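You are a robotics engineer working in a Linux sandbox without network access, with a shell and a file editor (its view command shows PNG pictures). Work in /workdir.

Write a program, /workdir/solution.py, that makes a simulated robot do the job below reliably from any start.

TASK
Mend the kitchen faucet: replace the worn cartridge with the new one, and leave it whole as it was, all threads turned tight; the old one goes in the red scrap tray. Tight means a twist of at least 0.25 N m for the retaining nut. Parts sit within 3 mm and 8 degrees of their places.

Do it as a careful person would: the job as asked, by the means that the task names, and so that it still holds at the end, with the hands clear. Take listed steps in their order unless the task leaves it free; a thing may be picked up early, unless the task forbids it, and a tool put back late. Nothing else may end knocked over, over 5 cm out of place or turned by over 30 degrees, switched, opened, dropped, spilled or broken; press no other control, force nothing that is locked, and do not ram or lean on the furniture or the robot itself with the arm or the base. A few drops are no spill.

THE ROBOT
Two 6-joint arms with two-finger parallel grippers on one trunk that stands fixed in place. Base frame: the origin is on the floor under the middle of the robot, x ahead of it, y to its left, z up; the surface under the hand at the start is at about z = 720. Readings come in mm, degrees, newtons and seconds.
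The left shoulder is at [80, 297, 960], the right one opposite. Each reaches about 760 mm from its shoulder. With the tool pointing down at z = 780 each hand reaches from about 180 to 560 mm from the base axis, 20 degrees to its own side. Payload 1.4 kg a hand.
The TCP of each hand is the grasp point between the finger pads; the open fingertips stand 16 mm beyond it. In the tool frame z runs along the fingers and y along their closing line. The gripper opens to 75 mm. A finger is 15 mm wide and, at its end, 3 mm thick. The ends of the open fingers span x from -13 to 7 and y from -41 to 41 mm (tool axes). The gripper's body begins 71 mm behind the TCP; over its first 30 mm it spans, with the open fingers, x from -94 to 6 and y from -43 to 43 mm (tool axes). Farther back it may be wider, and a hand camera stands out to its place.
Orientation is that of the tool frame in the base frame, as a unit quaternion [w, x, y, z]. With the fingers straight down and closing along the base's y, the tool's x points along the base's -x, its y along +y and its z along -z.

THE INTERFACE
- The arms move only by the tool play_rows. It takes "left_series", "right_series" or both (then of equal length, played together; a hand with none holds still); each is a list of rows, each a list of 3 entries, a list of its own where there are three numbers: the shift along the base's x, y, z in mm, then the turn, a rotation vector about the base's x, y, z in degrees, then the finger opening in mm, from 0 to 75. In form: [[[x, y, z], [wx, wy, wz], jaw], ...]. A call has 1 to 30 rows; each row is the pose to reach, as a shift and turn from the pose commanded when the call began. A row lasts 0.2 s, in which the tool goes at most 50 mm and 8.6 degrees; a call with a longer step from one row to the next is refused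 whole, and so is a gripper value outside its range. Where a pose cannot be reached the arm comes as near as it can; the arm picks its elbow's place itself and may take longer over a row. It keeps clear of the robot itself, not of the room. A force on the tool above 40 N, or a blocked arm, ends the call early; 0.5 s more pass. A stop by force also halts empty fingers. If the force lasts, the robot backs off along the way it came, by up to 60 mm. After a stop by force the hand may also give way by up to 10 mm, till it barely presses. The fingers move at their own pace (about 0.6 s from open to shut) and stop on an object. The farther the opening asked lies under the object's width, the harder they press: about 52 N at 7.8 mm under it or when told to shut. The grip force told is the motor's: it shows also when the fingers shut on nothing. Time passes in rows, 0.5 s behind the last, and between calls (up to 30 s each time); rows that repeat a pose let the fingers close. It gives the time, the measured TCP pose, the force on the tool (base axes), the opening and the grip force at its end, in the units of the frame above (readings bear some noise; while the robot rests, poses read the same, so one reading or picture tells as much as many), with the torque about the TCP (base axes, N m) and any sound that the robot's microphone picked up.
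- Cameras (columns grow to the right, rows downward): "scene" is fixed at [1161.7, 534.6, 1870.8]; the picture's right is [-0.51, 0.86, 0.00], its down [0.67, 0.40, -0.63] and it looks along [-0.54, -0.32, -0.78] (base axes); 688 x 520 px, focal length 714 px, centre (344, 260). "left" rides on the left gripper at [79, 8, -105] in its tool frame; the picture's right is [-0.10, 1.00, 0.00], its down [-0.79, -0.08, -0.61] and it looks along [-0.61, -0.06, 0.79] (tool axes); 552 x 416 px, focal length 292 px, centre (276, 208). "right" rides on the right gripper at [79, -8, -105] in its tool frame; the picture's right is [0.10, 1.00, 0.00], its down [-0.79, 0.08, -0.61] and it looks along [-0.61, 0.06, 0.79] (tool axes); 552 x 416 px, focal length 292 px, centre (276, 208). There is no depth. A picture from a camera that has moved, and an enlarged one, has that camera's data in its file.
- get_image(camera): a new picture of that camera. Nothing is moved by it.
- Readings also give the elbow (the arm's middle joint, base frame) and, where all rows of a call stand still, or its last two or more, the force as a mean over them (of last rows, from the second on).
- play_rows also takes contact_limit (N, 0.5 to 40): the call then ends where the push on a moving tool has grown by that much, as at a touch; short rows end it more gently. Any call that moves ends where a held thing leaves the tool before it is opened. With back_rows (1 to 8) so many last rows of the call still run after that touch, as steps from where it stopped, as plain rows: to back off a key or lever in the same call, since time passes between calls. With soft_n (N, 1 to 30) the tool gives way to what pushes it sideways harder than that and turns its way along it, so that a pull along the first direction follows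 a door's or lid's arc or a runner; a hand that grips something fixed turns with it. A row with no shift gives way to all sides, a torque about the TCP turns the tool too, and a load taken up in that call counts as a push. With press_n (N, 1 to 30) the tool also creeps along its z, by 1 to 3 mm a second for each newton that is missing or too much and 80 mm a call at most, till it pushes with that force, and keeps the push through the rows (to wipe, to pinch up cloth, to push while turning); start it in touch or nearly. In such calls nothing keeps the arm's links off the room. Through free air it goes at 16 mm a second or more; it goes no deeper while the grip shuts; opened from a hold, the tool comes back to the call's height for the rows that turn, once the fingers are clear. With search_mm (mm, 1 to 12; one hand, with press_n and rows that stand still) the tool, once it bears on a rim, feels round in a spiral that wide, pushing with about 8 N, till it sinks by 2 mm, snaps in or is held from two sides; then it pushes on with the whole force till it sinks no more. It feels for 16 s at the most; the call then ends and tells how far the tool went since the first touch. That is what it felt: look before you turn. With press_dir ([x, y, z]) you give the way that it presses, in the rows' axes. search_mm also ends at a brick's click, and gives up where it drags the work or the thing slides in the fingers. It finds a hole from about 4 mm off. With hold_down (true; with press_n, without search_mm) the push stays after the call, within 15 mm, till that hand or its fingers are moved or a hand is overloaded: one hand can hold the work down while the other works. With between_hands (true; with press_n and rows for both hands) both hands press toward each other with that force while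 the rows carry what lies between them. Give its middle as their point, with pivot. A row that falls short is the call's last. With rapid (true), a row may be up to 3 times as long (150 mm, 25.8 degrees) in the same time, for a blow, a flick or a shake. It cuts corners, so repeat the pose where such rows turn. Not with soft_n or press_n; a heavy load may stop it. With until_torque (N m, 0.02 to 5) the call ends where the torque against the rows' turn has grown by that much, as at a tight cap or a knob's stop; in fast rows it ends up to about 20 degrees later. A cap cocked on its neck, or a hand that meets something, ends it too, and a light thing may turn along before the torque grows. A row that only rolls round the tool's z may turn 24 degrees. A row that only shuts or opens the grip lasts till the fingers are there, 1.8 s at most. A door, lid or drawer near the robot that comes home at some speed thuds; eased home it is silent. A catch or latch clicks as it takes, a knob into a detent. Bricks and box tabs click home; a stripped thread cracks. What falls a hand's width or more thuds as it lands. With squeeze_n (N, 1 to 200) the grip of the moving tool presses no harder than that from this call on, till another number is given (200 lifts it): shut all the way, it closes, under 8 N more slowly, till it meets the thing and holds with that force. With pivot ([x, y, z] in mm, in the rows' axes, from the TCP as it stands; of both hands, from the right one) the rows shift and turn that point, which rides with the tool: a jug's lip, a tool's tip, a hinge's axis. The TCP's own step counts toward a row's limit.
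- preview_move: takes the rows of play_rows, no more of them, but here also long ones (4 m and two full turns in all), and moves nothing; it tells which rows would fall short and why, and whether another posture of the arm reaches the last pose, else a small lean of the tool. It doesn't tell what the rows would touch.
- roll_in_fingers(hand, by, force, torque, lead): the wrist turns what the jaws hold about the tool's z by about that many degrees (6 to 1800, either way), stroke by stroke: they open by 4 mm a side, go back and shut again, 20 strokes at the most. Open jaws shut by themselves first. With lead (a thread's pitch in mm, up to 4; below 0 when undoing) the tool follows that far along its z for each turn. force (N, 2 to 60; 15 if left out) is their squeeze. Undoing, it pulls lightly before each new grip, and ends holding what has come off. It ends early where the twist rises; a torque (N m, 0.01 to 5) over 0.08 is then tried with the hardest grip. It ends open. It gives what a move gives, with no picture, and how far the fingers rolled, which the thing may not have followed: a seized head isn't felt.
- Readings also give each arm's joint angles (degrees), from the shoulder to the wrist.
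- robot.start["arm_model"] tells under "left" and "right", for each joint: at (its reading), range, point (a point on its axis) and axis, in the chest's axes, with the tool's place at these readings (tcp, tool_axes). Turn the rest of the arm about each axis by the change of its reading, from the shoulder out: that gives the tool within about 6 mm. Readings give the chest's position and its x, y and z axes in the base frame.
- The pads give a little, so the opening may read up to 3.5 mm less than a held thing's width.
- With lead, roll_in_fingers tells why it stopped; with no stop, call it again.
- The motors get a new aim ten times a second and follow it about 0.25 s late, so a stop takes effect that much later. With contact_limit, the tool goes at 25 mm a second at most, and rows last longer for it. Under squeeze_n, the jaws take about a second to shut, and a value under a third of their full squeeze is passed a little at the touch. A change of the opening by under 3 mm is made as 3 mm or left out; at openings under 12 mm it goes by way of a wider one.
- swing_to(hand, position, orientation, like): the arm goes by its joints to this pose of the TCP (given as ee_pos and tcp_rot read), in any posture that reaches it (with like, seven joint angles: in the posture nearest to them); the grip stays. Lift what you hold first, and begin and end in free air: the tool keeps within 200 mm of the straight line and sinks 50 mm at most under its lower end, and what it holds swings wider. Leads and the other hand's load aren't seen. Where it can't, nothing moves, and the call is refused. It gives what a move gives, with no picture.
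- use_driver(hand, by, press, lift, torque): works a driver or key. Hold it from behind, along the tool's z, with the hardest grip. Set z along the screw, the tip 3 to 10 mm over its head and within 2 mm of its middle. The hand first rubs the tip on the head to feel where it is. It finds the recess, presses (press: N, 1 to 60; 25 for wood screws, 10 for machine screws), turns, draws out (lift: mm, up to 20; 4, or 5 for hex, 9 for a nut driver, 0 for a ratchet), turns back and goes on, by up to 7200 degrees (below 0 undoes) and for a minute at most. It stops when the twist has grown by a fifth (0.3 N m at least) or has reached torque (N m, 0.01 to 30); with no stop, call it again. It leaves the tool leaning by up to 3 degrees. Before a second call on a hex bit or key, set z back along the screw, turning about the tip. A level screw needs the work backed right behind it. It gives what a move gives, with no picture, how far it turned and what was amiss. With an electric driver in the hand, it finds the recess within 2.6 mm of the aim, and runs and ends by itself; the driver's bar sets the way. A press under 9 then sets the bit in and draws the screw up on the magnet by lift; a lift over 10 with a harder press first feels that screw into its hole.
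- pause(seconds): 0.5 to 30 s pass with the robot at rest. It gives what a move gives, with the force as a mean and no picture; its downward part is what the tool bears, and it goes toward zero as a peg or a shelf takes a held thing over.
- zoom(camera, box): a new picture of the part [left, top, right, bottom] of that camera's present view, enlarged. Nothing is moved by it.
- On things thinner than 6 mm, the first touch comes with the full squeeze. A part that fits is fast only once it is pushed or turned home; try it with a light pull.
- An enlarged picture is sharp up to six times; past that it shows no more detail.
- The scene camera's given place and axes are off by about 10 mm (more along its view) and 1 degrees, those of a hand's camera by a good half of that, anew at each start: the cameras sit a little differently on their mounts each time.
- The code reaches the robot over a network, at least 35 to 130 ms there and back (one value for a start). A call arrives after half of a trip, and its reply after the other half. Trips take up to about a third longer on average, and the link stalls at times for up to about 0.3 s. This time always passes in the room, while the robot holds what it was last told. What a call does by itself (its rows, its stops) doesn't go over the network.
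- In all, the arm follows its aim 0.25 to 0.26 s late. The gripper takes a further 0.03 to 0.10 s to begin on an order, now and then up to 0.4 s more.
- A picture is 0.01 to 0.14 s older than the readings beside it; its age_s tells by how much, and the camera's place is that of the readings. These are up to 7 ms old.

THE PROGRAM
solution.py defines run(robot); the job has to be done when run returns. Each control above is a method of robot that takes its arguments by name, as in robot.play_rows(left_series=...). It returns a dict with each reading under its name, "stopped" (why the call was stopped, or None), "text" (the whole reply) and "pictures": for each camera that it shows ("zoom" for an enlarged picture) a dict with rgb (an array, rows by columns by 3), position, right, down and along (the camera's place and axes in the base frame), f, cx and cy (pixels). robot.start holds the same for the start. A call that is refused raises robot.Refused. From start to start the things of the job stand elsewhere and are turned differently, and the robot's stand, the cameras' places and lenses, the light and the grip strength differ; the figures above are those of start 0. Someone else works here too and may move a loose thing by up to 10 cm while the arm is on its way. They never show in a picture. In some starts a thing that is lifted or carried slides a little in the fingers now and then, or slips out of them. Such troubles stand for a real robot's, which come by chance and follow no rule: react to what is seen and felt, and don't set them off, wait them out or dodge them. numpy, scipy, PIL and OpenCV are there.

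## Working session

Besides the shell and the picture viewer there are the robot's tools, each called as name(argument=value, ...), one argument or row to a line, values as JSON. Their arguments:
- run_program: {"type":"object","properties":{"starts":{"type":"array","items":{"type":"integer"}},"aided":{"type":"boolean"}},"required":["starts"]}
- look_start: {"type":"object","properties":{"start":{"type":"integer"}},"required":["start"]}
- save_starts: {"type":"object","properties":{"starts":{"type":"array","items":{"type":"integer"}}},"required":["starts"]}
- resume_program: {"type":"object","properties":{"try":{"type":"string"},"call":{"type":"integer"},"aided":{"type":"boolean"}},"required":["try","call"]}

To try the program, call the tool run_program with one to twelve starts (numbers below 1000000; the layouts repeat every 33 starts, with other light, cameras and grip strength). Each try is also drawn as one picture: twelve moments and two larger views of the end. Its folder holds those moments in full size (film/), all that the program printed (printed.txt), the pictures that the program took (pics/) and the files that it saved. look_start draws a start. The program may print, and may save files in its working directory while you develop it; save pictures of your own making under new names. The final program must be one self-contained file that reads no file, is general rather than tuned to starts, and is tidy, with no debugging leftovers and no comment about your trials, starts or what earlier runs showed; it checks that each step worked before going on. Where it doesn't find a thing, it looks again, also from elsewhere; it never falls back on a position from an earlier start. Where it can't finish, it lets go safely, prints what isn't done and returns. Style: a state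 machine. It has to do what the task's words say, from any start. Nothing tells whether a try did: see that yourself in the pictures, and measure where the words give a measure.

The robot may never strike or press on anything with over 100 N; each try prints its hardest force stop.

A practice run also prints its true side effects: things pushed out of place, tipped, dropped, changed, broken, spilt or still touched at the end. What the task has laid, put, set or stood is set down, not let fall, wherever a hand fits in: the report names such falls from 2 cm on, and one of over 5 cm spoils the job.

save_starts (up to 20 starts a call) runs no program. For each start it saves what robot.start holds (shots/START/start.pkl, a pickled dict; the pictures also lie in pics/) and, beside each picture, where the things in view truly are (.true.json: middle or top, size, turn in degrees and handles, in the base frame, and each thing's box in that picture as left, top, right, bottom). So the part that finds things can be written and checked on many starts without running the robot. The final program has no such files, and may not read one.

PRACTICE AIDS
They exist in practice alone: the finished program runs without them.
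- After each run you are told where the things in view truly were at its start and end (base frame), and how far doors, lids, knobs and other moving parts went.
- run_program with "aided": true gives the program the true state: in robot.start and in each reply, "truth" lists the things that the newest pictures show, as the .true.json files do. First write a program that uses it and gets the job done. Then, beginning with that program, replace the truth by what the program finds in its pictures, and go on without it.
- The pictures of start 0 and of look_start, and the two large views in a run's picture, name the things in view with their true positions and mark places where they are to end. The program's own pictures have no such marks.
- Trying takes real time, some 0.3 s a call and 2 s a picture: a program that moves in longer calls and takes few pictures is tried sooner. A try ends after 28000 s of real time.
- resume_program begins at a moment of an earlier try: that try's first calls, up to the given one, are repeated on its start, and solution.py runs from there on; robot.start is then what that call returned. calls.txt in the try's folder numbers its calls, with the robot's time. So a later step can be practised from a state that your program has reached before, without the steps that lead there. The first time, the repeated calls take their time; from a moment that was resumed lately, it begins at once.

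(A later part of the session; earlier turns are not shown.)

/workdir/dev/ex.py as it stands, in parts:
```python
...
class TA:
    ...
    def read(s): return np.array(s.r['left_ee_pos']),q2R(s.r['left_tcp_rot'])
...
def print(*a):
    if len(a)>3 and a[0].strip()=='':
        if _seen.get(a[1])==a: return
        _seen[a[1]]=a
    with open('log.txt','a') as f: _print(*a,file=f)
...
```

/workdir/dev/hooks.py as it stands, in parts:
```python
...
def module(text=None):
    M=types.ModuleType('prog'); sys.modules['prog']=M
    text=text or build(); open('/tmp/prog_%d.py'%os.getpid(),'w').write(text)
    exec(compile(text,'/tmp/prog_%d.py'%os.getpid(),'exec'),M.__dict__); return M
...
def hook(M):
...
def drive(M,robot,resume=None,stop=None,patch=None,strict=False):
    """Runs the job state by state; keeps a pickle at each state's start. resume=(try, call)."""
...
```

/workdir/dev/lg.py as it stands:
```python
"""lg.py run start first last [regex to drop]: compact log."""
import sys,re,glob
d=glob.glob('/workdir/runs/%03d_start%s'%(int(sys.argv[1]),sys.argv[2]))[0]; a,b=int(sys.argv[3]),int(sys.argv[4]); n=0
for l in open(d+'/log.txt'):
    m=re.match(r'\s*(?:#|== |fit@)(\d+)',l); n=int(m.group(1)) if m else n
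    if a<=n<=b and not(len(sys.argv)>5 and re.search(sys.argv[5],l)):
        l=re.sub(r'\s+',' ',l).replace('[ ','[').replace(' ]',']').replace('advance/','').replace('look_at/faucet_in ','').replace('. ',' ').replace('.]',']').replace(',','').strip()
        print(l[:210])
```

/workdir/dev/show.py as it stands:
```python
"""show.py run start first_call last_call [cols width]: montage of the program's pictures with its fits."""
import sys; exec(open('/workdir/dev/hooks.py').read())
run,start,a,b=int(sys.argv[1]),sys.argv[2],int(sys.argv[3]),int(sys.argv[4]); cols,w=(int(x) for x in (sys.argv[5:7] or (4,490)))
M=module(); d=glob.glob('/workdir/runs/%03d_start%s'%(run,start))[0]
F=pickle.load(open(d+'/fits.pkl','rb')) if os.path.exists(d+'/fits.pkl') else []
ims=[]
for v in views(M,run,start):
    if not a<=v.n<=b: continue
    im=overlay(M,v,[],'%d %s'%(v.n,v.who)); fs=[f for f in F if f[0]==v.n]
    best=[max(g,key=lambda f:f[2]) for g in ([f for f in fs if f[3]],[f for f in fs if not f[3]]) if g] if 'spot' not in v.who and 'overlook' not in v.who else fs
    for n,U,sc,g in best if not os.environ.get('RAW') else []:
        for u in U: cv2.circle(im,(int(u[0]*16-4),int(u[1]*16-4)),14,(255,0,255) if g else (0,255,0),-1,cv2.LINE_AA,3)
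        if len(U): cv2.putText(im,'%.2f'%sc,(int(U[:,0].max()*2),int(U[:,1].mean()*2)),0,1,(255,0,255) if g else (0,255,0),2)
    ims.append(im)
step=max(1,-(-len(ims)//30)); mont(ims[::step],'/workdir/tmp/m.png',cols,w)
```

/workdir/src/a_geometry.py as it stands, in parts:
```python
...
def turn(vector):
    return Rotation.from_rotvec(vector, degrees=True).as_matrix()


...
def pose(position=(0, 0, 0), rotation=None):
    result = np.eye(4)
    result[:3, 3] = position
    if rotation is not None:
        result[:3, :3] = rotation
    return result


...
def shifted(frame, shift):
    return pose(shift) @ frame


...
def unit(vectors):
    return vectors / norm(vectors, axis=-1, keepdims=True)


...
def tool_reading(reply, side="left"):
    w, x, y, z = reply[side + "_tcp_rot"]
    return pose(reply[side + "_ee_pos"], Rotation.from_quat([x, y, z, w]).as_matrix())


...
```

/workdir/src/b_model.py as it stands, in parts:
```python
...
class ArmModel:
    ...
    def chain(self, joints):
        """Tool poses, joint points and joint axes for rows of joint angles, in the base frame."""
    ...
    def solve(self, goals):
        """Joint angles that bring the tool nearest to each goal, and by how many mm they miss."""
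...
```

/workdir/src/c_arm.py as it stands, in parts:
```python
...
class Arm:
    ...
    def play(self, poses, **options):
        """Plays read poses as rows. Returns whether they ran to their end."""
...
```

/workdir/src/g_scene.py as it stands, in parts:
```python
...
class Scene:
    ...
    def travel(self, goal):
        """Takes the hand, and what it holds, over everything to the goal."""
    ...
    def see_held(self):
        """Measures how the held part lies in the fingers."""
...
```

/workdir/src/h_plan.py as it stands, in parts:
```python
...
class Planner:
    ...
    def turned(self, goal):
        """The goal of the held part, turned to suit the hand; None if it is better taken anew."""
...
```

```bash
cd /workdir; python dev/lg.py 21 0 262 470 'group|let_go|regrip|grip/grip' | cut -c1-150
```

```text
#262 464s mount/sink p [-0.7 -0.5 141.9] [57.4 12.5 -0.2] e [0.1 0.9 3.5] F [-2.2 0.2 2.3] Mz 0.01 gap 22.7
#263 465s mount/sink p [-0.9 -0.5 141.5] [57.4 12.6 -0.2] e [-0.1 0.8 4.7] F [1.9 -1.0 9.6] Mz 0.0 gap 22.7
fit@264 mount/see_held [0.96 1.61 87.6] [89.9 -0 -0.3] score 0.72 n 193
#265 468s mount p [-1.3 -1.8 142.5] [57.4 12.9 -0.5] e [1.1 2.3 4.7] F [0.2 0.8 7.3] Mz 0.01 gap 22.6
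#266 469s mount/sink p [-1.3 -1.6 141.8] [57.4 12.9 -0.5] e [1.1 2.4 5.6] F [-2.1 0.4 9.7] Mz -0.01 gap 22.6
#267 470s mount/sink p [-1.2 -1 141.3] [57.4 12.9 -0.5] e [1.1 2.9 6.6] F [-3.0 0.5 11.9] Mz 0.02 gap 22.6
#268 471s mount/sink p [-1.2 -1.2 141.4] [57.4 12.9 -0.5] e [1.1 2.6 7.8] F [-2.4 1.9 11.5] Mz 0.01 gap 22.6
#269 472s mount/sink p [-1.4 -1.4 141.2] [57.4 13 -0.5] e [0.9 2.3 8.7] F [-0.6 -0.4 15.0] Mz 0.0 gap 22.6
#270 474s mount/sink p [-1.5 -1.5 140.9] [57.4 13 -0.5] e [0.7 2 9.5] F [0.5 -0.3 16.7] Mz 0.05 gap 22.6
#271 474s mount/sink p [-1.2 -1.5 140.4] [57.5 12.9 -0.6] e [1 1.8 10.2] F [-1.7 0.5 17.1] Mz 0.03 gap 22.6
#272 476s mount/sink p [-1.3 -1.1 140] [57.5 13 -0.8] e [0.9 1.9 12.9] F [-0.7 0.6 21.7] Mz 0.01 gap 22.6
#273 476s mount/sink p [-1.5 0.1 139.4] [57.6 13.1 -0.8] e [0.8 2.8 14] F [-1.5 -0.5 23.4] Mz 0.05 gap 22.6
#274 478s mount/sink p [-5.1 -5.1 135.2] [57.3 11.4 -0.8] e [-2.8 -2.7 13] F [-3.0 -2.6 19.9] Mz 0.03 gap 22.8
#275 478s mount/sink p [-5.5 -5.6 130.6] [57 10.8 -0.7] e [-3 -3.5 11.5] F [-0.4 -0.1 18.5] Mz -0.1 gap 22.6
#276 480s mount/sink p [-5.5 -5.9 129.6] [57 10.7 -0.7] e [-2.9 -4.1 13.6] F [-0.8 1.0 22.2] Mz -0.12 gap 22.6
#277 480s mount/sink p [-6.6 -5.2 128.2] [56.9 10.7 -0.9] e [-3.8 -3.9 15.4] F [-1.5 1.2 24.7] Mz -0.14 gap 22.6
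#278 482s mount/sink p [-7.4 -5.2 126.9] [56.8 10.6 -0.6] e [-4.3 -4.3 17.3] F [-1.4 1.6 25.6] Mz -0.13 gap 22.6
#279 482s mount/sink p [-8.1 -4.1 124.2] [56.8 10.5 -0.5] e [-4.7 -3.7 17.7] F [-0.8 0.6 28.0] Mz -0.11 gap 22.6
#280 484s mount/sink p [-8.2 -3.6 121.1] [56.8 10.1 -0.3] e [-4.6 -3.8 17.8] F [-2.2 2.1 29.1] Mz -0.14 gap 22.6
#281 484s mount/sink p [-8.3 -3.9 120.4] [56.8 10 -0.2] e [-4.4 -4.6 20.3] F [-3.1 1.6 31.3] Mz -0.1 gap 22.6
#282 486s mount/sink p [-3.3 -3.6 111.3] [57.2 10.8 -0.7] e [0.8 -4.9 12.8] F [0.3 1.6 19.6] Mz 0.0 gap 22.6
fit@283 mount/see_held [0.18 -0.48 59.67] [88.5 -0 -1.1] score 0.68 n 135
== 283 RELEASE new cartridge [cpu 33]
#286 490s release p [-8.9 -9.8 166.5] [57 10.5 -0.7] e [-0.4 0.8 -0.9] F [-0.3 0.3 0.1] Mz -0.01 gap 43.6
== 286 CHECK new cartridge [cpu 33]
fit@287 check/see [0.65 0.43 59.39] [88.1 -0.1 0] score 0.77 n 211
== 287 NEXT_STEP new cartridge [cpu 33]
== 287 TAKE nylon ring [cpu 33]
#288 498s take p [-219 -38.1 78.3] [-119.4 8.6 -0.5] e [0.5 2.5 2.2] F [-1.0 -0.4 0.9] Mz -0.01 gap 58.6
fit@289 take/see [-223.37 -49.71 1.21] [-9.7 0.5 -0.4] score 0.95 n 194
#290 501s take p [-222.3 -48.2 26.4] [-120 8.6 -0.3] e [0.4 0.4 2.5] F [-0.2 0.4 0.8] Mz 0.01 gap 58.6
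fit@291 take/see [-224.44 -51.22 1.24] [-9.8 0.4 -0.7] score 0.95 n 192
#292 502s take/settle p [-224.8 -50.7 19.4] [-119.7 8.6 -0.4] e [-0.5 0.1 2] F [0.1 0.4 1.1] Mz 0.03 gap 58.6
== 293 LIFT nylon ring [cpu 34]
#294 505s lift p [-224.5 -50 41.7] [-119.4 8.6 -0.5] e [-0.1 0.8 -0.8] F [0.0 0.3 -0.4] Mz -0.05 gap 36.9
fit@295 lift/see_held [-225.39 -49.59 23.8] [-9.6 0.5 -1] score 0.87 n 156
== 295 MOUNT nylon ring [cpu 34]
#296 510s mount p [-0.8 -0.7 172.6] [-20.1 7.3 -0.2] e [-1.5 -0.7 2.2] F [1.0 -0.5 -0.4] Mz 0.04 gap 36.9
fit@297 mount/see_held [-2.69 -0.75 155.11] [89.8 -0.1 -0.1] score 0.78 n 156
#298 512s mount/settle p [1.4 0.4 165.1] [-19.9 7.4 -0.3] e [-0.9 -0.4 1.1] F [-2.3 -0.3 -0.2] Mz -0.02 gap 36.8
#299 513s mount/settle p [1.5 0.3 165.5] [-19.9 7.4 -0.3] e [-0.2 -0.1 0.3] F [-0.4 0.4 -1.1] Mz 0.0 gap 36.8
#300 515s mount p [-0.3 0.3 138.8] [-19.9 7.3 -0.2] e [-1.3 0.2 1.9] F [0.1 -1.0 0.4] Mz -0.01 gap 36.8
fit@301 mount/see_held [-0.59 1.61 120.92] [90.2 0.2 -0.2] score 0.86 n 134
#302 517s mount/settle p [2 -0.4 134.1] [-19.9 7.3 -0.1] e [-0.1 -0.2 0.9] F [0.4 0.2 0.9] Mz 0.0 gap 36.8
#303 518s mount/settle p [0.7 0.2 133.2] [-19.9 7.3 -0.1] e [-0.3 -0 -1.1] F [2.2 -1.1 -0.4] Mz 0.01 gap 36.8
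#304 519s mount/settle p [1.2 -0.4 135.4] [-19.9 7.3 -0.1] e [0.1 -0.4 -0.9] F [-0.7 1.2 -0.6] Mz 0.04 gap 36.8
#305 520s mount/settle p [0.4 0.2 135.4] [-20.1 7 -0.4] e [-0.4 -0 -0.7] F [-2.0 -0.1 -0.1] Mz 0.01 gap 36.8
#306 521s mount/sink p [0.8 0.2 134.4] [-20.1 7.4 -0.4] e [-0.5 0.3 -0.2] F [0.6 -0.1 -0.3] Mz -0.02 gap 36.8
#307 522s mount/sink p [1.7 -0.5 134.6] [-19.9 7.7 -0.5] e [0.4 -0.1 1.6] F [-2.4 1.3 -0.8] Mz -0.02 gap 36.8
#308 523s mount/sink p [1.2 -1 133.9] [-20 7.4 -0.4] e [-0.1 -0.7 2.3] F [-1.7 1.0 -1.1] Mz 0.01 gap 36.8
#309 524s mount/sink p [0.8 -0.3 132.6] [-19.9 7.3 -0.3] e [-0.1 -0.9 2.5] F [1.5 1.0 0.7] Mz -0.01 gap 36.8
#310 525s mount/sink p [0.7 0.2 130.6] [-20 7.3 0.1] e [-0.2 -0.7 2] F [-0.6 0.3 0.0] Mz -0.01 gap 36.8
#311 526s mount/sink p [0.6 0.5 128.6] [-19.9 7.1 -0.3] e [-0.5 -0.1 1] F [-2.2 -0.1 -0.4] Mz -0.03 gap 36.8
#312 527s mount/sink p [1.3 0.2 126.6] [-19.9 6.9 -0.3] e [0.2 -0.4 2.1] F [-0.4 -0.2 0.2] Mz 0.01 gap 36.8
#313 528s mount/sink p [0.9 0.7 124.7] [-19.9 6.9 -0.3] e [-0.1 -0 3.1] F [0.3 1.0 1.1] Mz 0.02 gap 36.8
#314 529s mount/sink p [0.9 0.9 121.1] [-19.9 7.1 -0.3] e [-0.1 0.1 2.6] F [0.3 1.0 0.8] Mz -0.02 gap 36.8
#315 530s mount/sink p [0.2 0.9 116.9] [-19.9 6.9 -0.3] e [-0.8 0.1 1.3] F [-2.0 2.2 -0.8] Mz -0.04 gap 36.8
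#316 531s mount/sink p [0.3 1.1 116.4] [-19.9 7.1 -0.3] e [-0.7 0.2 2.3] F [-0.1 0.1 0.6] Mz -0.02 gap 36.8
#317 532s mount/sink p [0.7 1.8 114.4] [-19.8 6.9 -0.3] e [-0.2 0.9 1.8] F [-0.9 0.4 0.4] Mz 0.0 gap 36.8
#318 533s mount/sink p [1 1.7 112.8] [-19.8 6.8 -0.3] e [0.1 0.7 1.7] F [-2.9 0.4 0.5] Mz -0.01 gap 36.8
#319 534s mount/sink p [1 1.3 111.2] [-19.9 6.9 -0.3] e [0.1 0.3 1.7] F [-0.7 0.4 1.3] Mz 0.0 gap 36.8
#320 535s mount/sink p [0.9 1.4 111] [-19.8 6.9 -0.3] e [-0 0.4 3] F [2.4 -0.2 6.7] Mz 0.03 gap 36.8
#321 536s mount/sink p [0.8 1.5 110.7] [-19.8 7.1 -0.3] e [-0.1 0.4 4.2] F [1.5 -0.2 7.8] Mz 0.01 gap 36.8
#322 537s mount/sink p [0.5 1.1 110.3] [-19.9 7 -0.3] e [-0.4 -0.1 5.3] F [1.2 0.2 9.1] Mz 0.01 gap 36.8
#323 538s mount/sink p [0.4 1 110.2] [-19.9 6.9 -0.3] e [-0.5 -0.3 6.4] F [2.1 -0.5 10.6] Mz 0.0 gap 36.8
#324 539s mount/sink p [0.6 1.5 109.8] [-19.8 6.9 -0.3] e [-0.2 0 7] F [-1.2 1.1 9.8] Mz 0.01 gap 36.8
#325 540s mount/sink p [0.7 1.5 109.8] [-19.8 6.9 -0.3] e [-0 -0.1 8.1] F [-1.1 1.0 10.2] Mz 0.03 gap 36.8
#326 541s mount/sink p [0.6 1.1 110] [-19.9 7 -0.4] e [-0.1 -0.7 9.3] F [2.1 -0.8 13.2] Mz 0.01 gap 36.8
#327 542s mount/sink p [0.5 1.2 109.7] [-19.9 7.1 -0.4] e [-0 -0.9 10] F [1.4 -0.6 14.9] Mz 0.04 gap 36.8
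#328 543s mount/sink p [0.4 1.2 109.5] [-19.9 7.2 -0.4] e [-0 -1.1 10.9] F [1.3 -0.2 17.0] Mz -0.01 gap 36.8
fit@329 mount/see_held [0.55 0.72 93.2] [90.1 0.2 0.2] score 0.86 n 96
== 329 RELEASE nylon ring [cpu 36]
#332 548s release p [-4.5 3.2 165.3] [-20 7 -0.4] e [0.7 -0.4 -1.2] F [-0.2 0.4 -0.9] Mz 0.02 gap 58.8
== 332 CHECK nylon ring [cpu 36]
fit@333 check/see [1.09 0.51 93.64] [90 0.3 -0.2] score 0.83 n 138
== 333 NEXT_STEP nylon ring [cpu 37]
== 333 TAKE nut [cpu 37]
#334 551s take p [-198 68.8 77] [-70 19.4 0.4] e [0.9 1 1.9] F [-1.0 -0.1 0.0] Mz -0.03 gap 69.8
fit@335 take/see [-193.08 48.47 0.3] [-129.3 -0.6 -0.2] score 0.67 n 286
#336 555s take p [-195.4 51.7 29.3] [-69.4 20.2 -0.7] e [-1.1 -0.9 2.4] F [-0.1 1.3 1.2] Mz 0.0 gap 69.8
fit@337 take/see [-193.03 46.71 0.78] [-130.1 -0.8 0.1] score 0.66 n 285
#338 556s take/settle p [-194.4 51.1 23] [-69.2 20.1 -0.8] e [-1.6 0.5 1.8] F [0.1 0.1 0.8] Mz 0.0 gap 69.8
#339 557s take/settle p [-192.6 50 23] [-70 20.5 -0.8] e [-0.3 0.8 1.3] F [-0.5 0.1 0.5] Mz 0.01 gap 69.8
#340 558s take/settle p [-194 49 23] [-70.1 20.4 -0.8] e [-0.4 0.1 0.8] F [0.3 -0.6 -0.4] Mz 0.01 gap 69.8
== 341 LIFT nut [cpu 38]
#342 562s lift p [-194.7 49.6 46.9] [-70.1 20.5 -0.7] e [-1.1 0.7 -0.4] F [0.1 -0.8 -2.1] Mz -0.04 gap 48.4
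fit@343 lift/see_held [-194.44 47.12 24.77] [-130.4 -0.9 0.2] score 0.68 n 251
== 343 MOUNT nut [cpu 38]
#344 565s mount p [-4.5 1.2 175.9] [-20.4 19.6 -0] e [-2 0.2 1.2] F [-1.1 0.7 -0.4] Mz -0.05 gap 48.4
fit@345 mount/see_held [-2.75 -1.45 154.14] [-80.9 -0.1 -0] score 0.64 n 251
#346 567s mount/settle p [-2.3 1.5 169.5] [-19.7 19.7 0.1] e [-1.6 0.5 -0.1] F [0.9 -1.3 -0.4] Mz 0.01 gap 48.4
#347 568s mount/settle p [-1.2 0.7 170.8] [-19.9 19.9 0.2] e [-0.2 0.1 -0.2] F [-1.2 1.4 -0.2] Mz 0.0 gap 48.4
#348 569s mount/settle p [-4.3 2 169.6] [-19.7 19.7 -0] e [-1.8 1 -1.5] F [1.6 -0.5 -1.5] Mz -0.01 gap 48.4
#349 570s mount/settle p [-1.9 1.1 172.3] [-19.7 20 0] e [-1.1 0.9 -0] F [-1.0 -0.2 -0.5] Mz -0.01 gap 48.4
#350 571s mount/settle p [-1.8 0.7 172.7] [-19.9 20 0.1] e [-0.3 0.5 1.9] F [-0.3 -0.1 -0.7] Mz 0.02 gap 48.4
#351 574s mount p [-4.5 0.2 130.6] [-20.2 19.6 0.2] e [-2.1 -0.6 2.6] F [0.8 1.6 0.0] Mz 0.01 gap 48.4
fit@352 mount/see_held [-0.24 0.74 108.3] [-79.7 -0 -0.2] score 0.63 n 240
#353 576s mount/settle p [-3.2 1.9 125.1] [-19.8 19.8 0.1] e [-2.5 0 -0.2] F [1.9 -0.2 -1.9] Mz 0.0 gap 48.4
#354 576s mount/settle p [-0.9 1 126.8] [-20.1 20.1 0.2] e [-0.6 -0.2 -1.2] F [-0.9 -0.1 -1.1] Mz 0.0 gap 48.4
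#355 578s mount/settle p [-2.9 1.5 127.7] [-20.1 19.9 0.2] e [-0.8 0.1 -1.4] F [0.0 0.1 -1.4] Mz 0.0 gap 48.4
#356 578s mount/sink p [-3 1.3 127.7] [-20.1 19.9 0.2] e [-1 0.3 0.1] F [-0.6 0.3 -1.4] Mz 0.03 gap 48.4
#357 580s mount/sink p [-3.2 1.1 127.4] [-20.2 19.9 0.2] e [-1.3 0 1.4] F [0.0 1.0 -1.5] Mz -0.03 gap 48.4
fit@358 mount/see_held [-0.67 0.83 104.6] [-80.5 0 0.1] score 0.62 n 234
fit@358 mount/see_held [-0.61 0.8 104.56] [-80.5 -0 0.1] score 0.61 n 234
fit@358 mount/see_held [-0.61 0.8 104.55] [-80.6 -0 0.1] score 0.61 n 234
#359 584s mount p [0.4 -1.6 127.5] [-20.4 20.1 0.2] e [-0.1 -0.5 2] F [-0.9 1.1 -0.6] Mz -0.01 gap 48.4
#360 585s mount/sink p [-0.1 -1.3 126.4] [-20.4 20 0.2] e [-0.5 -0.3 2.4] F [-0.7 0.5 -1.4] Mz 0.0 gap 48.4
#361 586s mount/sink p [-0.5 -0.8 124.8] [-20.3 19.8 0.1] e [-0.9 0.1 2.2] F [-0.9 0.2 0.3] Mz 0.01 gap 48.4
#362 587s mount/sink p [-0.3 -0.4 124.4] [-20.3 19.8 0.1] e [-0.7 0.5 3.3] F [0.1 0.1 2.0] Mz -0.01 gap 48.4
#363 588s mount/sink p [-0.1 0.1 123.8] [-20.1 19.8 0.1] e [-0.4 0.9 4.3] F [-0.1 -0.6 5.9] Mz 0.04 gap 48.4
#364 589s mount/sink p [-0.2 -0.3 123.8] [-20.3 19.9 0.1] e [-0.6 0.4 5.3] F [0.1 -0.6 7.1] Mz 0.01 gap 48.4
#365 590s mount/sink p [-0.1 -0.1 123.5] [-20.3 20 0.2] e [-0.4 0.5 6.2] F [0.1 0.3 8.5] Mz 0.04 gap 48.4
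#366 591s mount/sink p [-0.1 0.1 123.3] [-20.3 20.1 0.3] e [-0.4 0.6 7.1] F [0.3 -0.3 9.5] Mz 0.01 gap 48.4
#367 592s mount p [-2.7 0.4 122.9] [-20 19.5 0.3] e [-0.3 -0.2 1.2] F [1.3 -0.9 -0.8] Mz 0.0 gap 48.4
fit@368 mount/see_held [-1.36 -0.6 99.62] [-80.3 0.3 0.1] score 0.61 n 233
fit@368 mount/see_held [-1.27 -0.58 99.6] [-80.1 0.3 0.2] score 0.61 n 233
fit@368 mount/see_held [-1.21 -0.6 99.56] [-80 0.3 0.2] score 0.61 n 233
#369 595s mount/settle p [-3.1 2.9 125.8] [-19.6 19.7 0.1] e [-0.5 1.5 -0.8] F [-0.2 0.1 -1.7] Mz 0.02 gap 48.4
#370 596s mount/settle p [-3 0.1 128] [-19.7 19.8 0.1] e [-0.6 0.5 -0.6] F [0.6 -0.2 -0.7] Mz -0.01 gap 48.4
#371 597s mount/settle p [-2.3 1.5 128] [-19.6 19.8 -0] e [-0.1 0.9 -0.4] F [1.6 -0.5 -0.8] Mz -0.01 gap 48.4
#372 598s mount/settle p [-4 1.1 127.6] [-19.8 19.7 -0.1] e [-1.2 0.9 -0.6] F [1.4 -0.9 -0.4] Mz 0.03 gap 48.4
#373 599s mount/sink p [-3 1.6 127.8] [-19.8 19.8 -0.1] e [-1.4 1.4 1.1] F [-1.1 0.2 -0.1] Mz 0.0 gap 48.4
#374 600s mount/sink p [-1.8 1.3 126.3] [-19.8 19.8 -0.1] e [-0.2 1 1.1] F [-1.6 0.7 -0.9] Mz -0.02 gap 48.4
#375 601s mount/sink p [-4.1 1 124.4] [-19.9 19.6 -0.1] e [-1.5 0.9 0.7] F [0.9 -1.0 -0.4] Mz 0.04 gap 48.4
#376 602s mount/sink p [-3.7 1 123.4] [-19.9 19.6 -0.1] e [-2.3 0.8 1.3] F [-0.7 1.6 -1.0] Mz -0.01 gap 48.4
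#377 603s mount/sink p [-1.7 0.9 122.8] [-19.6 19.9 0] e [-1.2 0.5 1.7] F [-0.5 -0.6 -0.5] Mz -0.02 gap 48.4
#378 604s mount/sink p [-1.7 0.5 120.4] [-19.7 20.1 -0.1] e [-1.2 0.1 2.4] F [-0.1 0.3 -0.4] Mz -0.01 gap 48.4
#379 605s mount/sink p [-1.2 0.7 116.4] [-19.6 19.9 0] e [-0.6 0.2 1.4] F [0.7 0.0 0.1] Mz -0.01 gap 48.4
#380 606s mount/sink p [-1.2 1.6 113.5] [-19.6 19.9 0.1] e [-0.7 1 1.5] F [-0.8 -0.3 -0.5] Mz 0.01 gap 48.4
#381 607s mount/sink p [-2.1 1.2 110.7] [-19.6 20.1 0] e [-1.5 0.6 1.7] F [-0.5 0.0 -0.5] Mz -0.03 gap 48.4
#382 608s mount/sink p [-2.3 2 107.9] [-19.6 19.9 0] e [-1.7 1.3 2] F [-1.0 0.4 4.4] Mz 0.02 gap 48.4
#383 609s mount/sink p [-2.4 1.6 107.7] [-19.6 19.9 0.1] e [-1.7 0.8 3.3] F [-1.1 0.6 3.8] Mz 0.01 gap 48.4
#384 610s mount/sink p [-2.6 1.3 107.3] [-19.6 20.1 0] e [-2 0.4 4.5] F [0.0 0.3 8.7] Mz -0.03 gap 48.4
#385 611s mount/sink p [-2.9 0.9 106.9] [-19.7 19.9 0] e [-2.3 -0.1 5.7] F [-2.3 1.1 12.0] Mz 0.01 gap 48.4
#386 612s mount/sink p [-2.7 1.7 106.2] [-19.6 19.9 0.1] e [-1.9 0.5 6.6] F [-3.1 0.7 14.2] Mz 0.02 gap 48.4
#387 613s mount/sink p [-2.8 1.4 105.8] [-19.6 19.9 0.1] e [-1.9 0 7.8] F [-2.9 1.5 16.1] Mz -0.05 gap 48.4
#388 614s mount/sink p [-2.6 1.9 105.6] [-19.6 20 0.1] e [-1.6 0.3 9.2] F [-3.7 1.3 19.0] Mz -0.03 gap 48.4
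#389 615s mount/sink p [-2.5 1.8 105.2] [-19.6 19.9 0.1] e [-1.4 -0 10.4] F [-6.3 2.5 18.6] Mz 0.08 gap 48.4
#390 616s mount/sink p [-2.7 2.7 105] [-19.5 19.9 0.1] e [-1.4 0.7 11.9] F [-4.3 0.6 22.9] Mz -0.03 gap 48.4
#391 617s mount/sink p [-2.7 2.8 104.7] [-19.5 20 0.1] e [-1.3 0.5 13.2] F [-4.4 1.7 23.9] Mz -0.02 gap 48.4
#392 618s mount/sink p [-2.3 3.1 104.3] [-19.5 20 0.1] e [-0.7 0.6 14.4] F [-5.3 1.8 25.8] Mz 0.0 gap 48.4
fit@393 mount/see_held [0.86 -0.28 86.25] [-79.6 -0.5 0.4] score 0.59 n 224
fit@393 mount/see_held [0.87 -0.29 86.25] [-79.6 -0.6 0.4] score 0.59 n 223
fit@393 mount/see_held [0.84 -0.29 86.26] [-79.4 -0.6 0.4] score 0.58 n 223
== 393 TIGHTEN nut [cpu 46]
#401 638s tighten p [0.2 0.7 103.8] [-79.3 12 0.2] e [0.4 -0.6 -0.4] F [0.1 -0.8 -0.9] Mz 0.05 gap 48.2
#408 656s tighten p [0.3 1.5 105.2] [-79.3 11.6 0.2] e [0.5 0.2 1] F [-4.3 0.7 0.1] Mz 0.03 gap 48.2
#415 674s tighten p [0.2 1.2 105] [-78.9 11.8 0.3] e [0.4 -0.1 0.8] F [-4.3 1.4 0.4] Mz 0.09 gap 48.2
#421 691s tighten p [-0.1 1.2 107.1] [-78.8 11.9 0.2] e [0.1 -0.1 2.9] F [-2.5 0.1 0.7] Mz 0.05 gap 48.2
#427 708s tighten p [-0.5 0.6 106.7] [-78.9 11.7 0.1] e [-0.3 -0.7 2.5] F [-2.8 1.1 1.4] Mz 0.04 gap 48.3
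#434 725s tighten p [-0.5 1.1 106.4] [-78.9 12.2 0.2] e [-0.3 -0.2 2.2] F [3.1 -0.3 1.6] Mz 0.08 gap 48.3
#441 743s tighten p [-0.6 -0.4 105.4] [-79.1 12.2 0.2] e [-0.4 -1.7 1.2] F [-3.6 1.8 -0.1] Mz 0.08 gap 48.3
#448 762s tighten p [-0.5 0.2 105.8] [-78.6 12.1 0.2] e [-0.3 -1.1 1.6] F [3.6 -1.4 3.1] Mz 0.04 gap 48.3
#454 779s tighten p [-0.8 0.5 106.8] [-78.9 12.1 0.2] e [-0.6 -0.8 2.7] F [-0.5 1.1 2.6] Mz 0.1 gap 48.4
#460 790s tighten p [-2.2 -1.8 105.7] [18.3 11.8 -0.2] e [-3.5 -2 1.8] F [-0.4 0.6 0.2] Mz -0.05 gap 48.3 stopped in row 9 (left hand): the torque gre
fit@461 tighten/see_held [2.57 0.65 75.8] [-96.7 -0.7 0.9] score 0.25 n 190
fit@461 tighten/see_held [2.99 -2.1 67.92] [-104 13.3 23.3] score 0.45 n 139
fit@461 tighten/see_held [3.06 -2.06 67.98] [-103.8 13.4 23.5] score 0.45 n 138
== 461 RELEASE nut [cpu 48]
#464 796s release p [-13.4 -3.2 152.8] [17.8 11 0.1] e [-0.6 0.8 -3.3] F [-0.5 0.3 -0.9] Mz 0.0 gap 69.3
== 464 CHECK nut [cpu 48]
fit@465 check/see [4.1 -0.1 65.65] [-98.5 11.1 25] score 0.60 n 111
!! TROUBLE Trouble('the nut is not in its place')
```

```bash
cd /workdir; sed -n '1,2p;36,38p' runs/021_start0/calls.txt | cut -c1-200; tail -7 runs/021_start0/calls.txt | cut -c1-400; python dev/lg.py 21 0 246 264 | cut -c1-150; grep -h "torque gre" runs/021_start0/log.txt; python dev/show.py 21 0 239 333 3 620
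```

```text
1 2.8 s play_rows
2 5.0 s play_rows
36 79.8 s play_rows
37 79.9 s get_image
38 80.1 s zoom
459 787.8 s play_rows
460 790.2 s play_rows
461 790.3 s zoom
462 792.9 s play_rows
463 794.5 s play_rows
464 796.0 s play_rows
465 796.1 s zoom
#246 449s mount p [-1.4 -1.6 156.4] [58.8 12.2 -0.3] e [-0.7 -0.8 1] F [-1.5 1.5 -0.3] Mz -0.01 gap 22.7
fit@247 group [1.28 0.78 0.14] [-0.1 -0.2 0.2] score 0.83 n 373
fit@247 mount/see_held [-1.45 -1.43 101.47] [90.9 0.5 0.2] score 0.69 n 193
#248 451s mount/settle p [0.4 -0.6 152.4] [58.6 12.3 0] e [0.5 -0.7 2] F [-0.2 -0.3 -0.2] Mz -0.01 gap 22.7
#249 452s mount/settle p [-1.5 -0.6 149.4] [57.7 12.4 0.2] e [-0.2 -0.5 -0] F [2.4 -0.8 -0.7] Mz -0.02 gap 22.7
#250 453s mount/settle p [0.5 -0.5 151.3] [58 12.6 -0.2] e [1.1 -0.2 -0.1] F [1.5 -0.5 -0.4] Mz -0.03 gap 22.7
#251 454s mount/settle p [-1.5 -0.6 150.4] [57.8 12.6 0.1] e [0.4 0.1 -1.2] F [1.6 0.0 -1.0] Mz 0.06 gap 22.7
#252 455s mount/settle p [-1.8 -1.5 150.5] [57.7 12.6 -0] e [-0.6 -0.6 -2.1] F [0.1 0.1 -1.5] Mz 0.0 gap 22.7
#253 456s mount p [-0.1 -0.4 149.5] [58 12.4 -0.2] e [0.1 -0.1 0] F [-0.6 0.4 -0.6] Mz 0.02 gap 22.7
fit@254 group [2.17 2.48 0.39] [0.1 -0.2 0.1] score 0.83 n 374
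fit@254 mount/see_held [-0.07 -0.85 94.4] [90.3 0 -0] score 0.69 n 193
#255 457s mount/settle p [-0.9 -0.2 145.8] [57.9 12.4 -0] e [-0.1 0.4 0.5] F [0.6 -0.6 -0.4] Mz -0.01 gap 22.7
#256 458s mount/settle p [-1.5 -0.3 144] [57.6 12.6 -0] e [-1 0.8 -0.8] F [0.2 0.3 0.2] Mz 0.03 gap 22.7
#257 459s mount/settle p [1.3 -2.2 147] [57.5 12.7 -0.6] e [1 -0.6 0.8] F [-0.6 1.2 -0.3] Mz 0.0 gap 22.7
#258 460s mount/settle p [-1.9 -0.2 143.4] [57.4 12.6 0] e [-0.2 -0 -1.1] F [1.5 -1.3 -0.2] Mz 0.03 gap 22.7
#259 461s mount/sink p [-0.6 -0.1 143.3] [57.4 12.5 -0.1] e [-0 0.6 0.3] F [-2.2 0.4 -1.0] Mz -0.01 gap 22.7
#260 462s mount/sink p [-1 -0.9 142.5] [57.4 12.7 -0.3] e [-0.5 -0.2 1] F [0.4 -0.4 1.9] Mz 0.03 gap 22.7
#261 463s mount/sink p [-0.2 0.1 142] [57.5 12.5 -0.2] e [0.1 0.7 2] F [-1.1 -0.3 2.0] Mz 0.0 gap 22.7
#262 464s mount/sink p [-0.7 -0.5 141.9] [57.4 12.5 -0.2] e [0.1 0.9 3.5] F [-2.2 0.2 2.3] Mz 0.01 gap 22.7
#263 465s mount/sink p [-0.9 -0.5 141.5] [57.4 12.6 -0.2] e [-0.1 0.8 4.7] F [1.9 -1.0 9.6] Mz 0.0 gap 22.7
fit@264 group [1.22 1.62 -0.58] [-0 -0.1 0.1] score 0.82 n 364
fit@264 mount/see_held [0.96 1.61 87.6] [89.9 -0 -0.3] score 0.72 n 193
#460 790s advance/tighten p [ -2.2  -1.8 105.7] [18.3 11.8 -0.2] e [-3.5 -2.   1.8] F [-0.4, 0.6, 0.2] Mz -0.05 gap 48.3 stopped in row 9 (left hand): the torque grew by the amount 
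```

View /workdir/tmp/m.png

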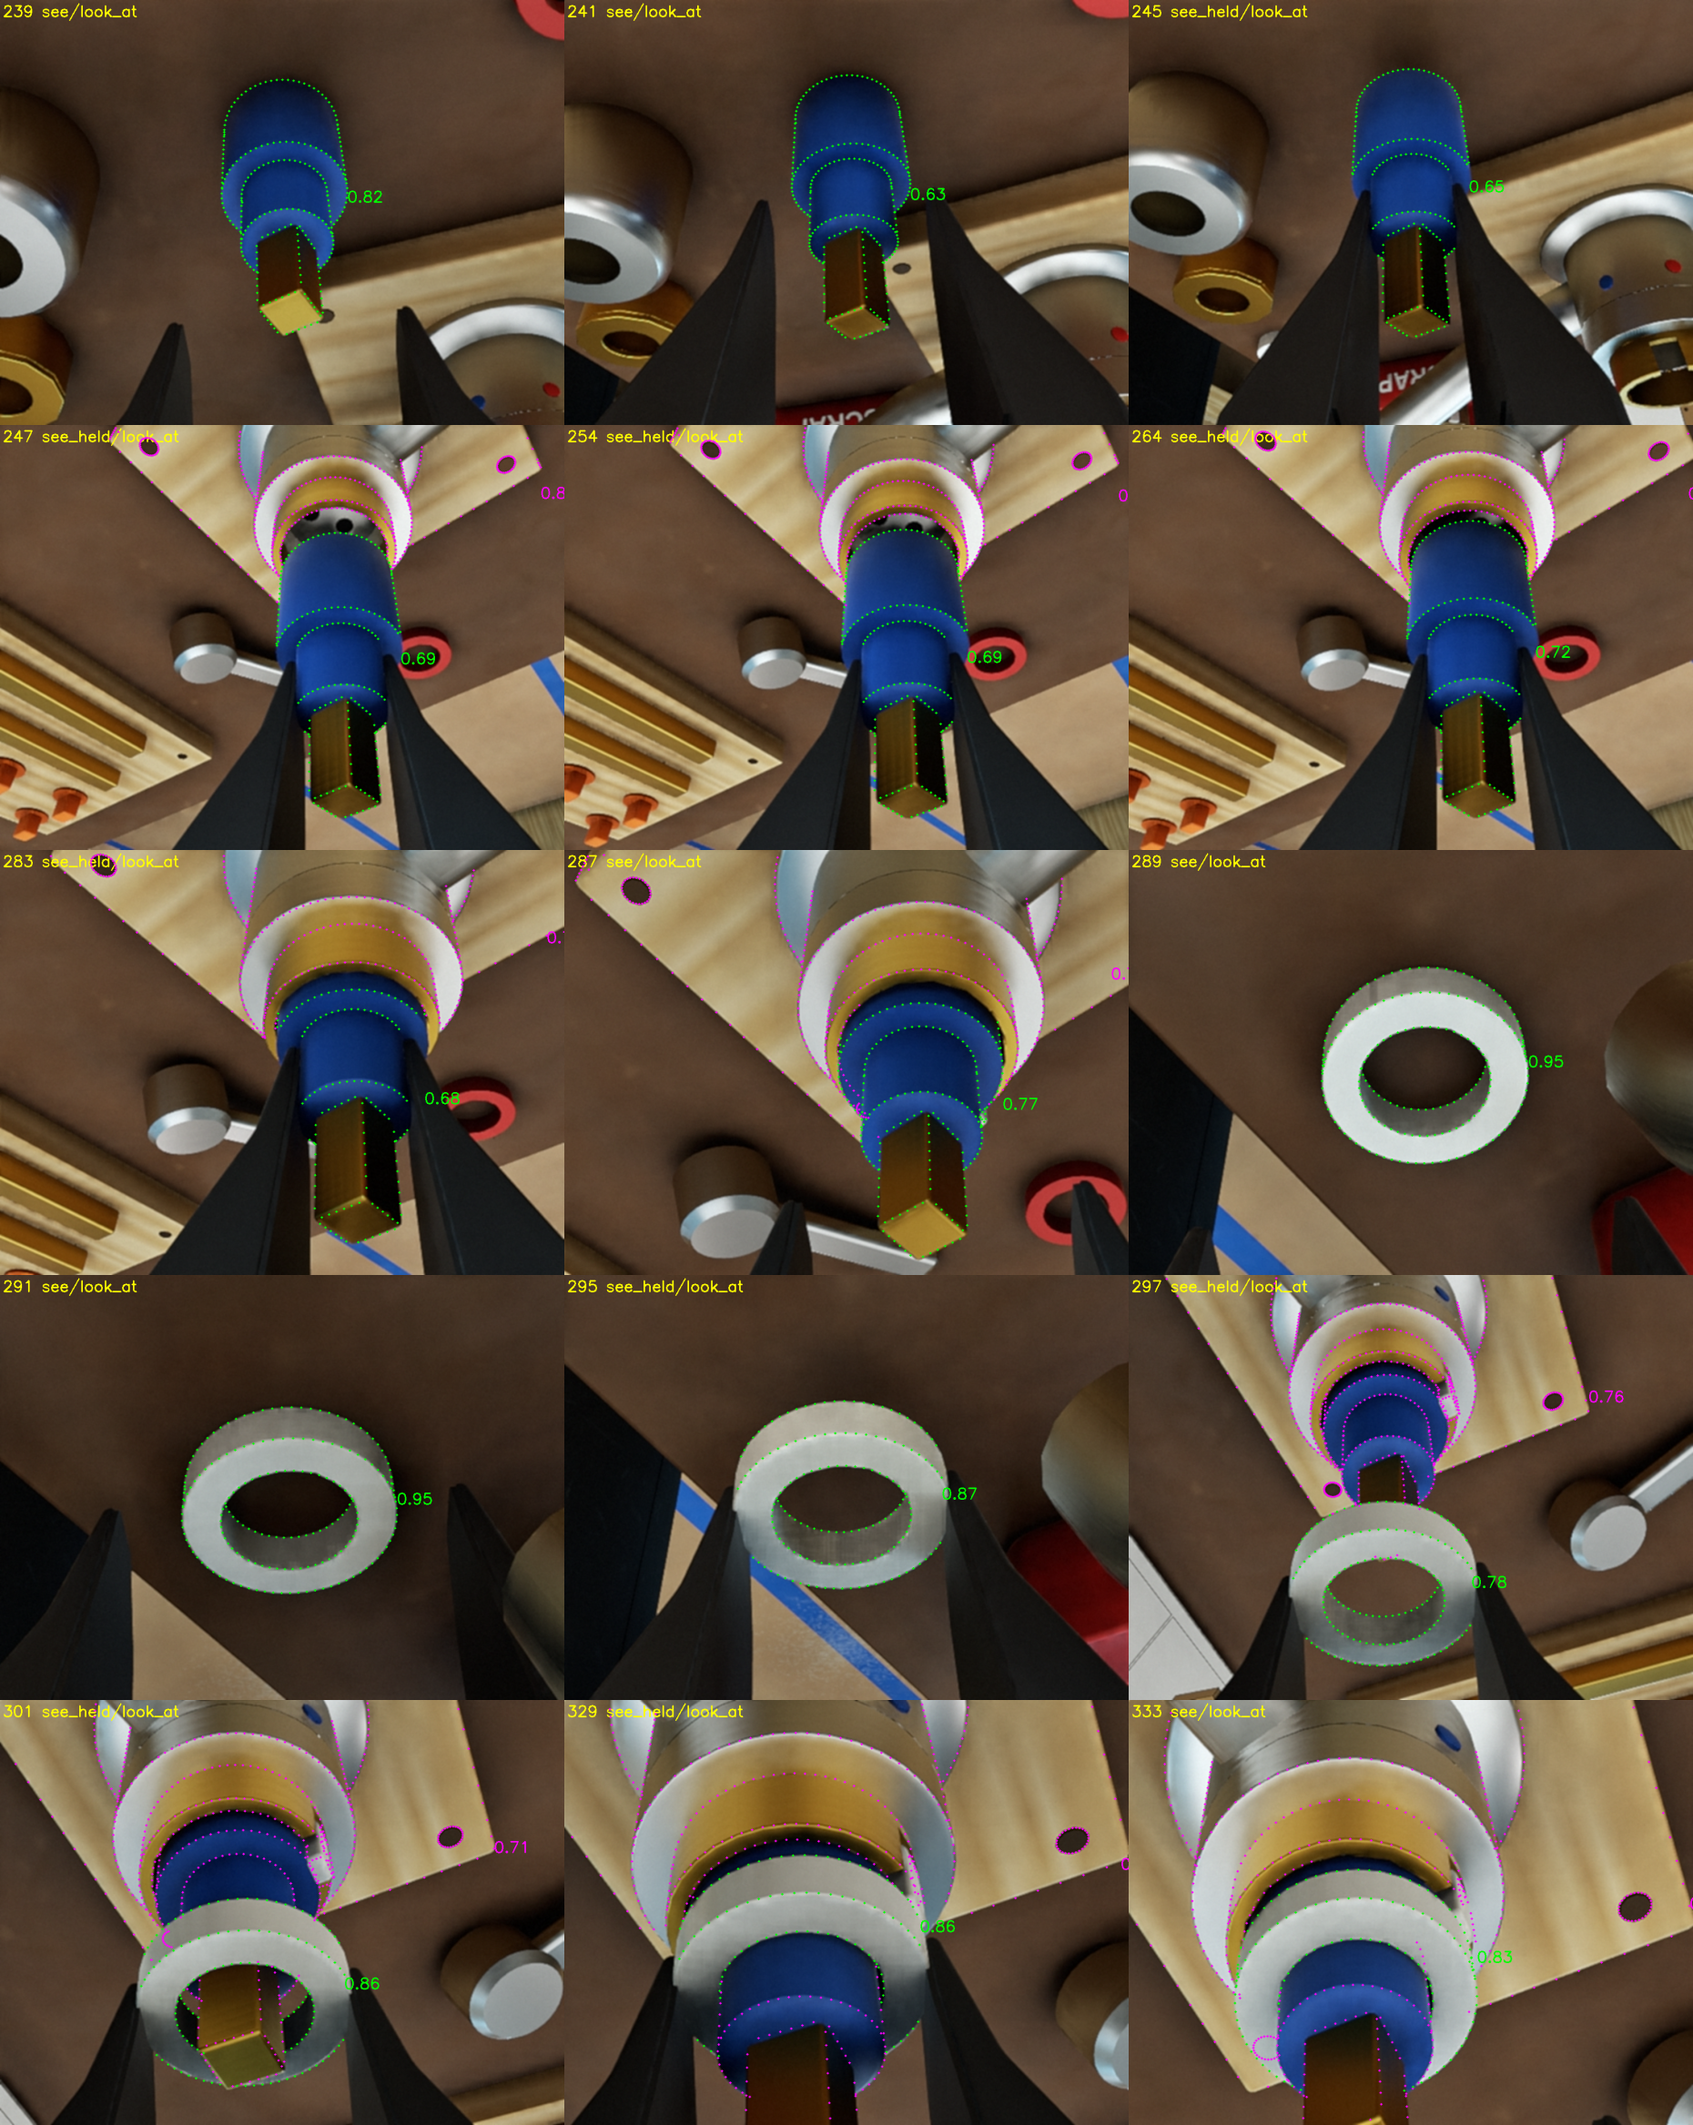

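```bash
cd /workdir; cat > solution.py <<'E'
exec(open('/workdir/dev/hooks.py').read())
M=module(); hook(M); globals().update({k:v for k,v in vars(M).items() if not k.startswith('__') and k!='run'})
def run(robot):
    job=drive(M,robot,resume=('021_start0',245),stop=lambda j:True)
    arm,scene,part=job.arm,job.scene,job.part; m=arm.model
    goal=job.planner.turned(part.seat)
    scene.travel(shifted(goal,45*UP)@scene.grasp); scene.see_held()
    base=shifted(goal,34*UP)@scene.grasp
    q0=m.solve([base])[0][0]; R0=m.chain(q0[None])[0][0]
    rng=np.random.default_rng(0)
    out=unit((base[:3,3]-m.shoulder)*[1,1,0]); side=np.cross(UP,out)
    def meas(name,d):
        scene.see_held(); f=part.frame
        print(name,'cmd',d.round(2),'true-cmd',(f[:3,3]-[0,0,94]-d).round(2),'ang',Rotation.from_matrix(f[:3,:3]).as_euler('ZYX',degrees=True).round(1),'read-cmd',(tool_reading(arm.reply)-arm.command)[:3,3].round(2))
    for name in 'ABCD':
        for k in range(5):
            d=np.r_[rng.uniform(-1,1,2),0]; R=shifted(R0,d)
            if name=='A': P=[shifted(R,UP*h) for h in (6,12,12,10,8,6,4,2,0,0)]
            if name=='B':
                P=[shifted(R,UP*h+side*s)@pose(rotation=turn([0,0,0.4*s])) for h,s in ((6,3),(12,6),(12,6),(10,4.5),(8,3),(6,1.5),(4,0),(2,0),(0,0),(0,0))]
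            if name=='C':
                q=m.solve([shifted(base,d)])[0][0]; A=np.array([.45,.45,.45,.7,.9,1.2])*[1,1,-1,1,1,1]
                P=[shifted(R,(m.chain((q+A*a)[None])[0][0]-m.chain(q[None])[0][0])[:3,3]) @ pose(rotation=(inv(m.chain(q[None])[0][0])@m.chain((q+A*a)[None])[0][0])[:3,:3]) for i in range(13) for a in [(-1)**i*(1-i/13)]*2]+[R,R]
            if name=='D':
                P=[shifted(R,UP*h+side*s)@pose(rotation=turn([0,0,0.4*s])) for h,s in [(8,4),(16,8),(16,8)]+[(16-i,max(0,8-i*.8)) for i in range(1,17)]+[(0,0)]]
            arm.play(P); meas(name,d)
E
```

```text
(no output)
```

resume_program(
  try="021_start0",
  call=245,
)

```text
start 0: the program ran to its end; ended at 540 s after 42 calls; force stops 0; side effects: fc cartridge is still touched; picture: runs/022_start0/film.png
truly, at the start (base frame, mm): new cartridge middle [425.0, 233.0, 760.0], turned 15.0 degrees; dome cover middle [480.0, 120.0, 817.0], turned 180.0 degrees; lever handle middle [480.0, 156.0, 857.0], turned 180.0 degrees; red scrap tray top [330.0, -30.0, 724.0], turned 177.0 degrees; scrap tray middle [330.0, -30.0, 737.0], turned 177.0 degrees; faucet leaflet middle [632.0, -142.0, 853.0], turned 173.0 degrees
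truly, at the end (base frame, mm): new cartridge middle [480.0, 122.0, 855.0], turned -178.0 degrees; nylon ring middle [260.0, 74.0, 724.0], turned 80.0 degrees; retaining nut middle [290.0, 169.0, 732.0], turned -55.0 degrees; limit ring middle [513.0, 262.0, 724.0], turned -160.0 degrees; dome cover middle [338.0, 248.0, 742.0], turned -180.0 degrees; lever handle middle [596.0, 204.0, 730.0], turned -162.0 degrees; worn cartridge middle [331.0, -32.0, 764.0], turned 140.0 degrees; red scrap tray top [330.0, -30.0, 724.0], turned 177.0 degrees; scrap tray middle [330.0, -30.0, 737.0], turned 177.0 degrees; short edge trim middle [707.0, 125.0, 740.0], turned -90.0 degrees; faucet leaflet middle [632.0, -142.0, 853.0], turned 173.0 degrees; long edge trim middle [759.0, 125.0, 740.0], turned -90.0 degrees; tee spacer middle [815.0, 115.0, 745.0], turned 180.0 degrees; tee spacer middle [815.0, 170.0, 745.0], turned 180.0 degrees; tee spacer middle [815.0, 225.0, 745.0], turned 180.0 degrees; corner block middle [843.0, 45.0, 740.0], turned -90.0 degrees
A cmd [ 0.27 -0.46  0.  ] true-cmd [ 0.63 -0.77  1.73] ang [90.7  0.4 -0.1] read-cmd [ 0.82 -0.46  1.75]
A cmd [-0.92 -0.97  0.  ] true-cmd [ 0.15 -0.52  2.69] ang [90.7  0.4 -0.1] read-cmd [ 0.21 -0.55  2.45]
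A cmd [0.63 0.83 0.  ] true-cmd [-0.5  -1.87  2.65] ang [90.5  0.5 -0.2] read-cmd [0.27 0.26 2.45]
A cmd [0.21 0.46 0.  ] true-cmd [-0.96 -1.21  2.46] ang [90.6  0.4 -0. ] read-cmd [-0.12  0.23  2.45]
A cmd [0.09 0.87 0.  ] true-cmd [-0.9  -1.51  1.76] ang [90.1  0.4 -0.1] read-cmd [-0.29  0.21  1.45]
B cmd [ 0.63 -0.99  0.  ] true-cmd [-0.55  0.55 -0.34] ang [90.2  0.3  0.1] read-cmd [-0.14  0.38 -0.35]
B cmd [ 0.71 -0.93  0.  ] true-cmd [0.23 0.78 2.26] ang [89.9  0.2  0.3] read-cmd [0.68 0.72 1.85]
B cmd [ 0.46 -0.65  0.  ] true-cmd [-0.45  0.24  2.19] ang [90.   0.3  0.2] read-cmd [0.04 0.23 2.05]
B cmd [0.73 0.08 0.  ] true-cmd [-0.89  0.93  0.18] ang [90.   0.2  0.4] read-cmd [-0.33  0.7   0.35]
B cmd [-0.4  -0.15  0.  ] true-cmd [-1.49  0.26 -0.39] ang [90.1  0.2  0.3] read-cmd [-1.2  -0.16 -0.15]
C cmd [-0.94 -0.75  0.  ] true-cmd [-0.8   0.66 -1.64] ang [90.   0.1  0.2] read-cmd [-0.46  0.64 -1.45]
C cmd [0.34 0.29 0.  ] true-cmd [ 1.08 -1.51  1.  ] ang [90.3  0.4  0. ] read-cmd [1.85 0.19 0.95]
C cmd [ 0.23 -0.23  0.  ] true-cmd [ 0.64 -1.42  1.05] ang [90.2  0.3  0.1] read-cmd [ 1.37 -0.38  1.05]
C cmd [0.99 0.96 0.  ] true-cmd [-0.22 -1.37  1.42] ang [90.2  0.4  0.1] read-cmd [ 0.5  -0.18  1.55]
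C cmd [0.37 0.3  0.  ] true-cmd [ 0.08 -0.76 -0.22] ang [90.2  0.4  0.1] read-cmd [0.83 0.48 0.25]
D cmd [ 0.38 -0.22  0.  ] true-cmd [-0.55  0.24  0.41] ang [90.1  0.3  0.1] read-cmd [-0.28  0.01  0.65]
D cmd [-0.73  0.44  0.  ] true-cmd [-0.71  0.32  0.08] ang [89.9  0.3  0.1] read-cmd [-0.27  1.04  0.15]
D cmd [ 0.05 -0.38  0.  ] true-cmd [-1.83  0.61 -0.93] ang [89.7  0.3  0.3] read-cmd [-1.55  0.46 -0.65]
D cmd [-0.03  0.78  0.  ] true-cmd [-0.57 -0.37  0.52] ang [89.7  0.1  0.2] read-cmd [ 0.02 -0.19  0.75]
D cmd [ 0.87 -0.28  0.  ] true-cmd [-1.51  0.2   1.23] ang [90.   0.3  0.3] read-cmd [-0.87  0.57  1.25]
```

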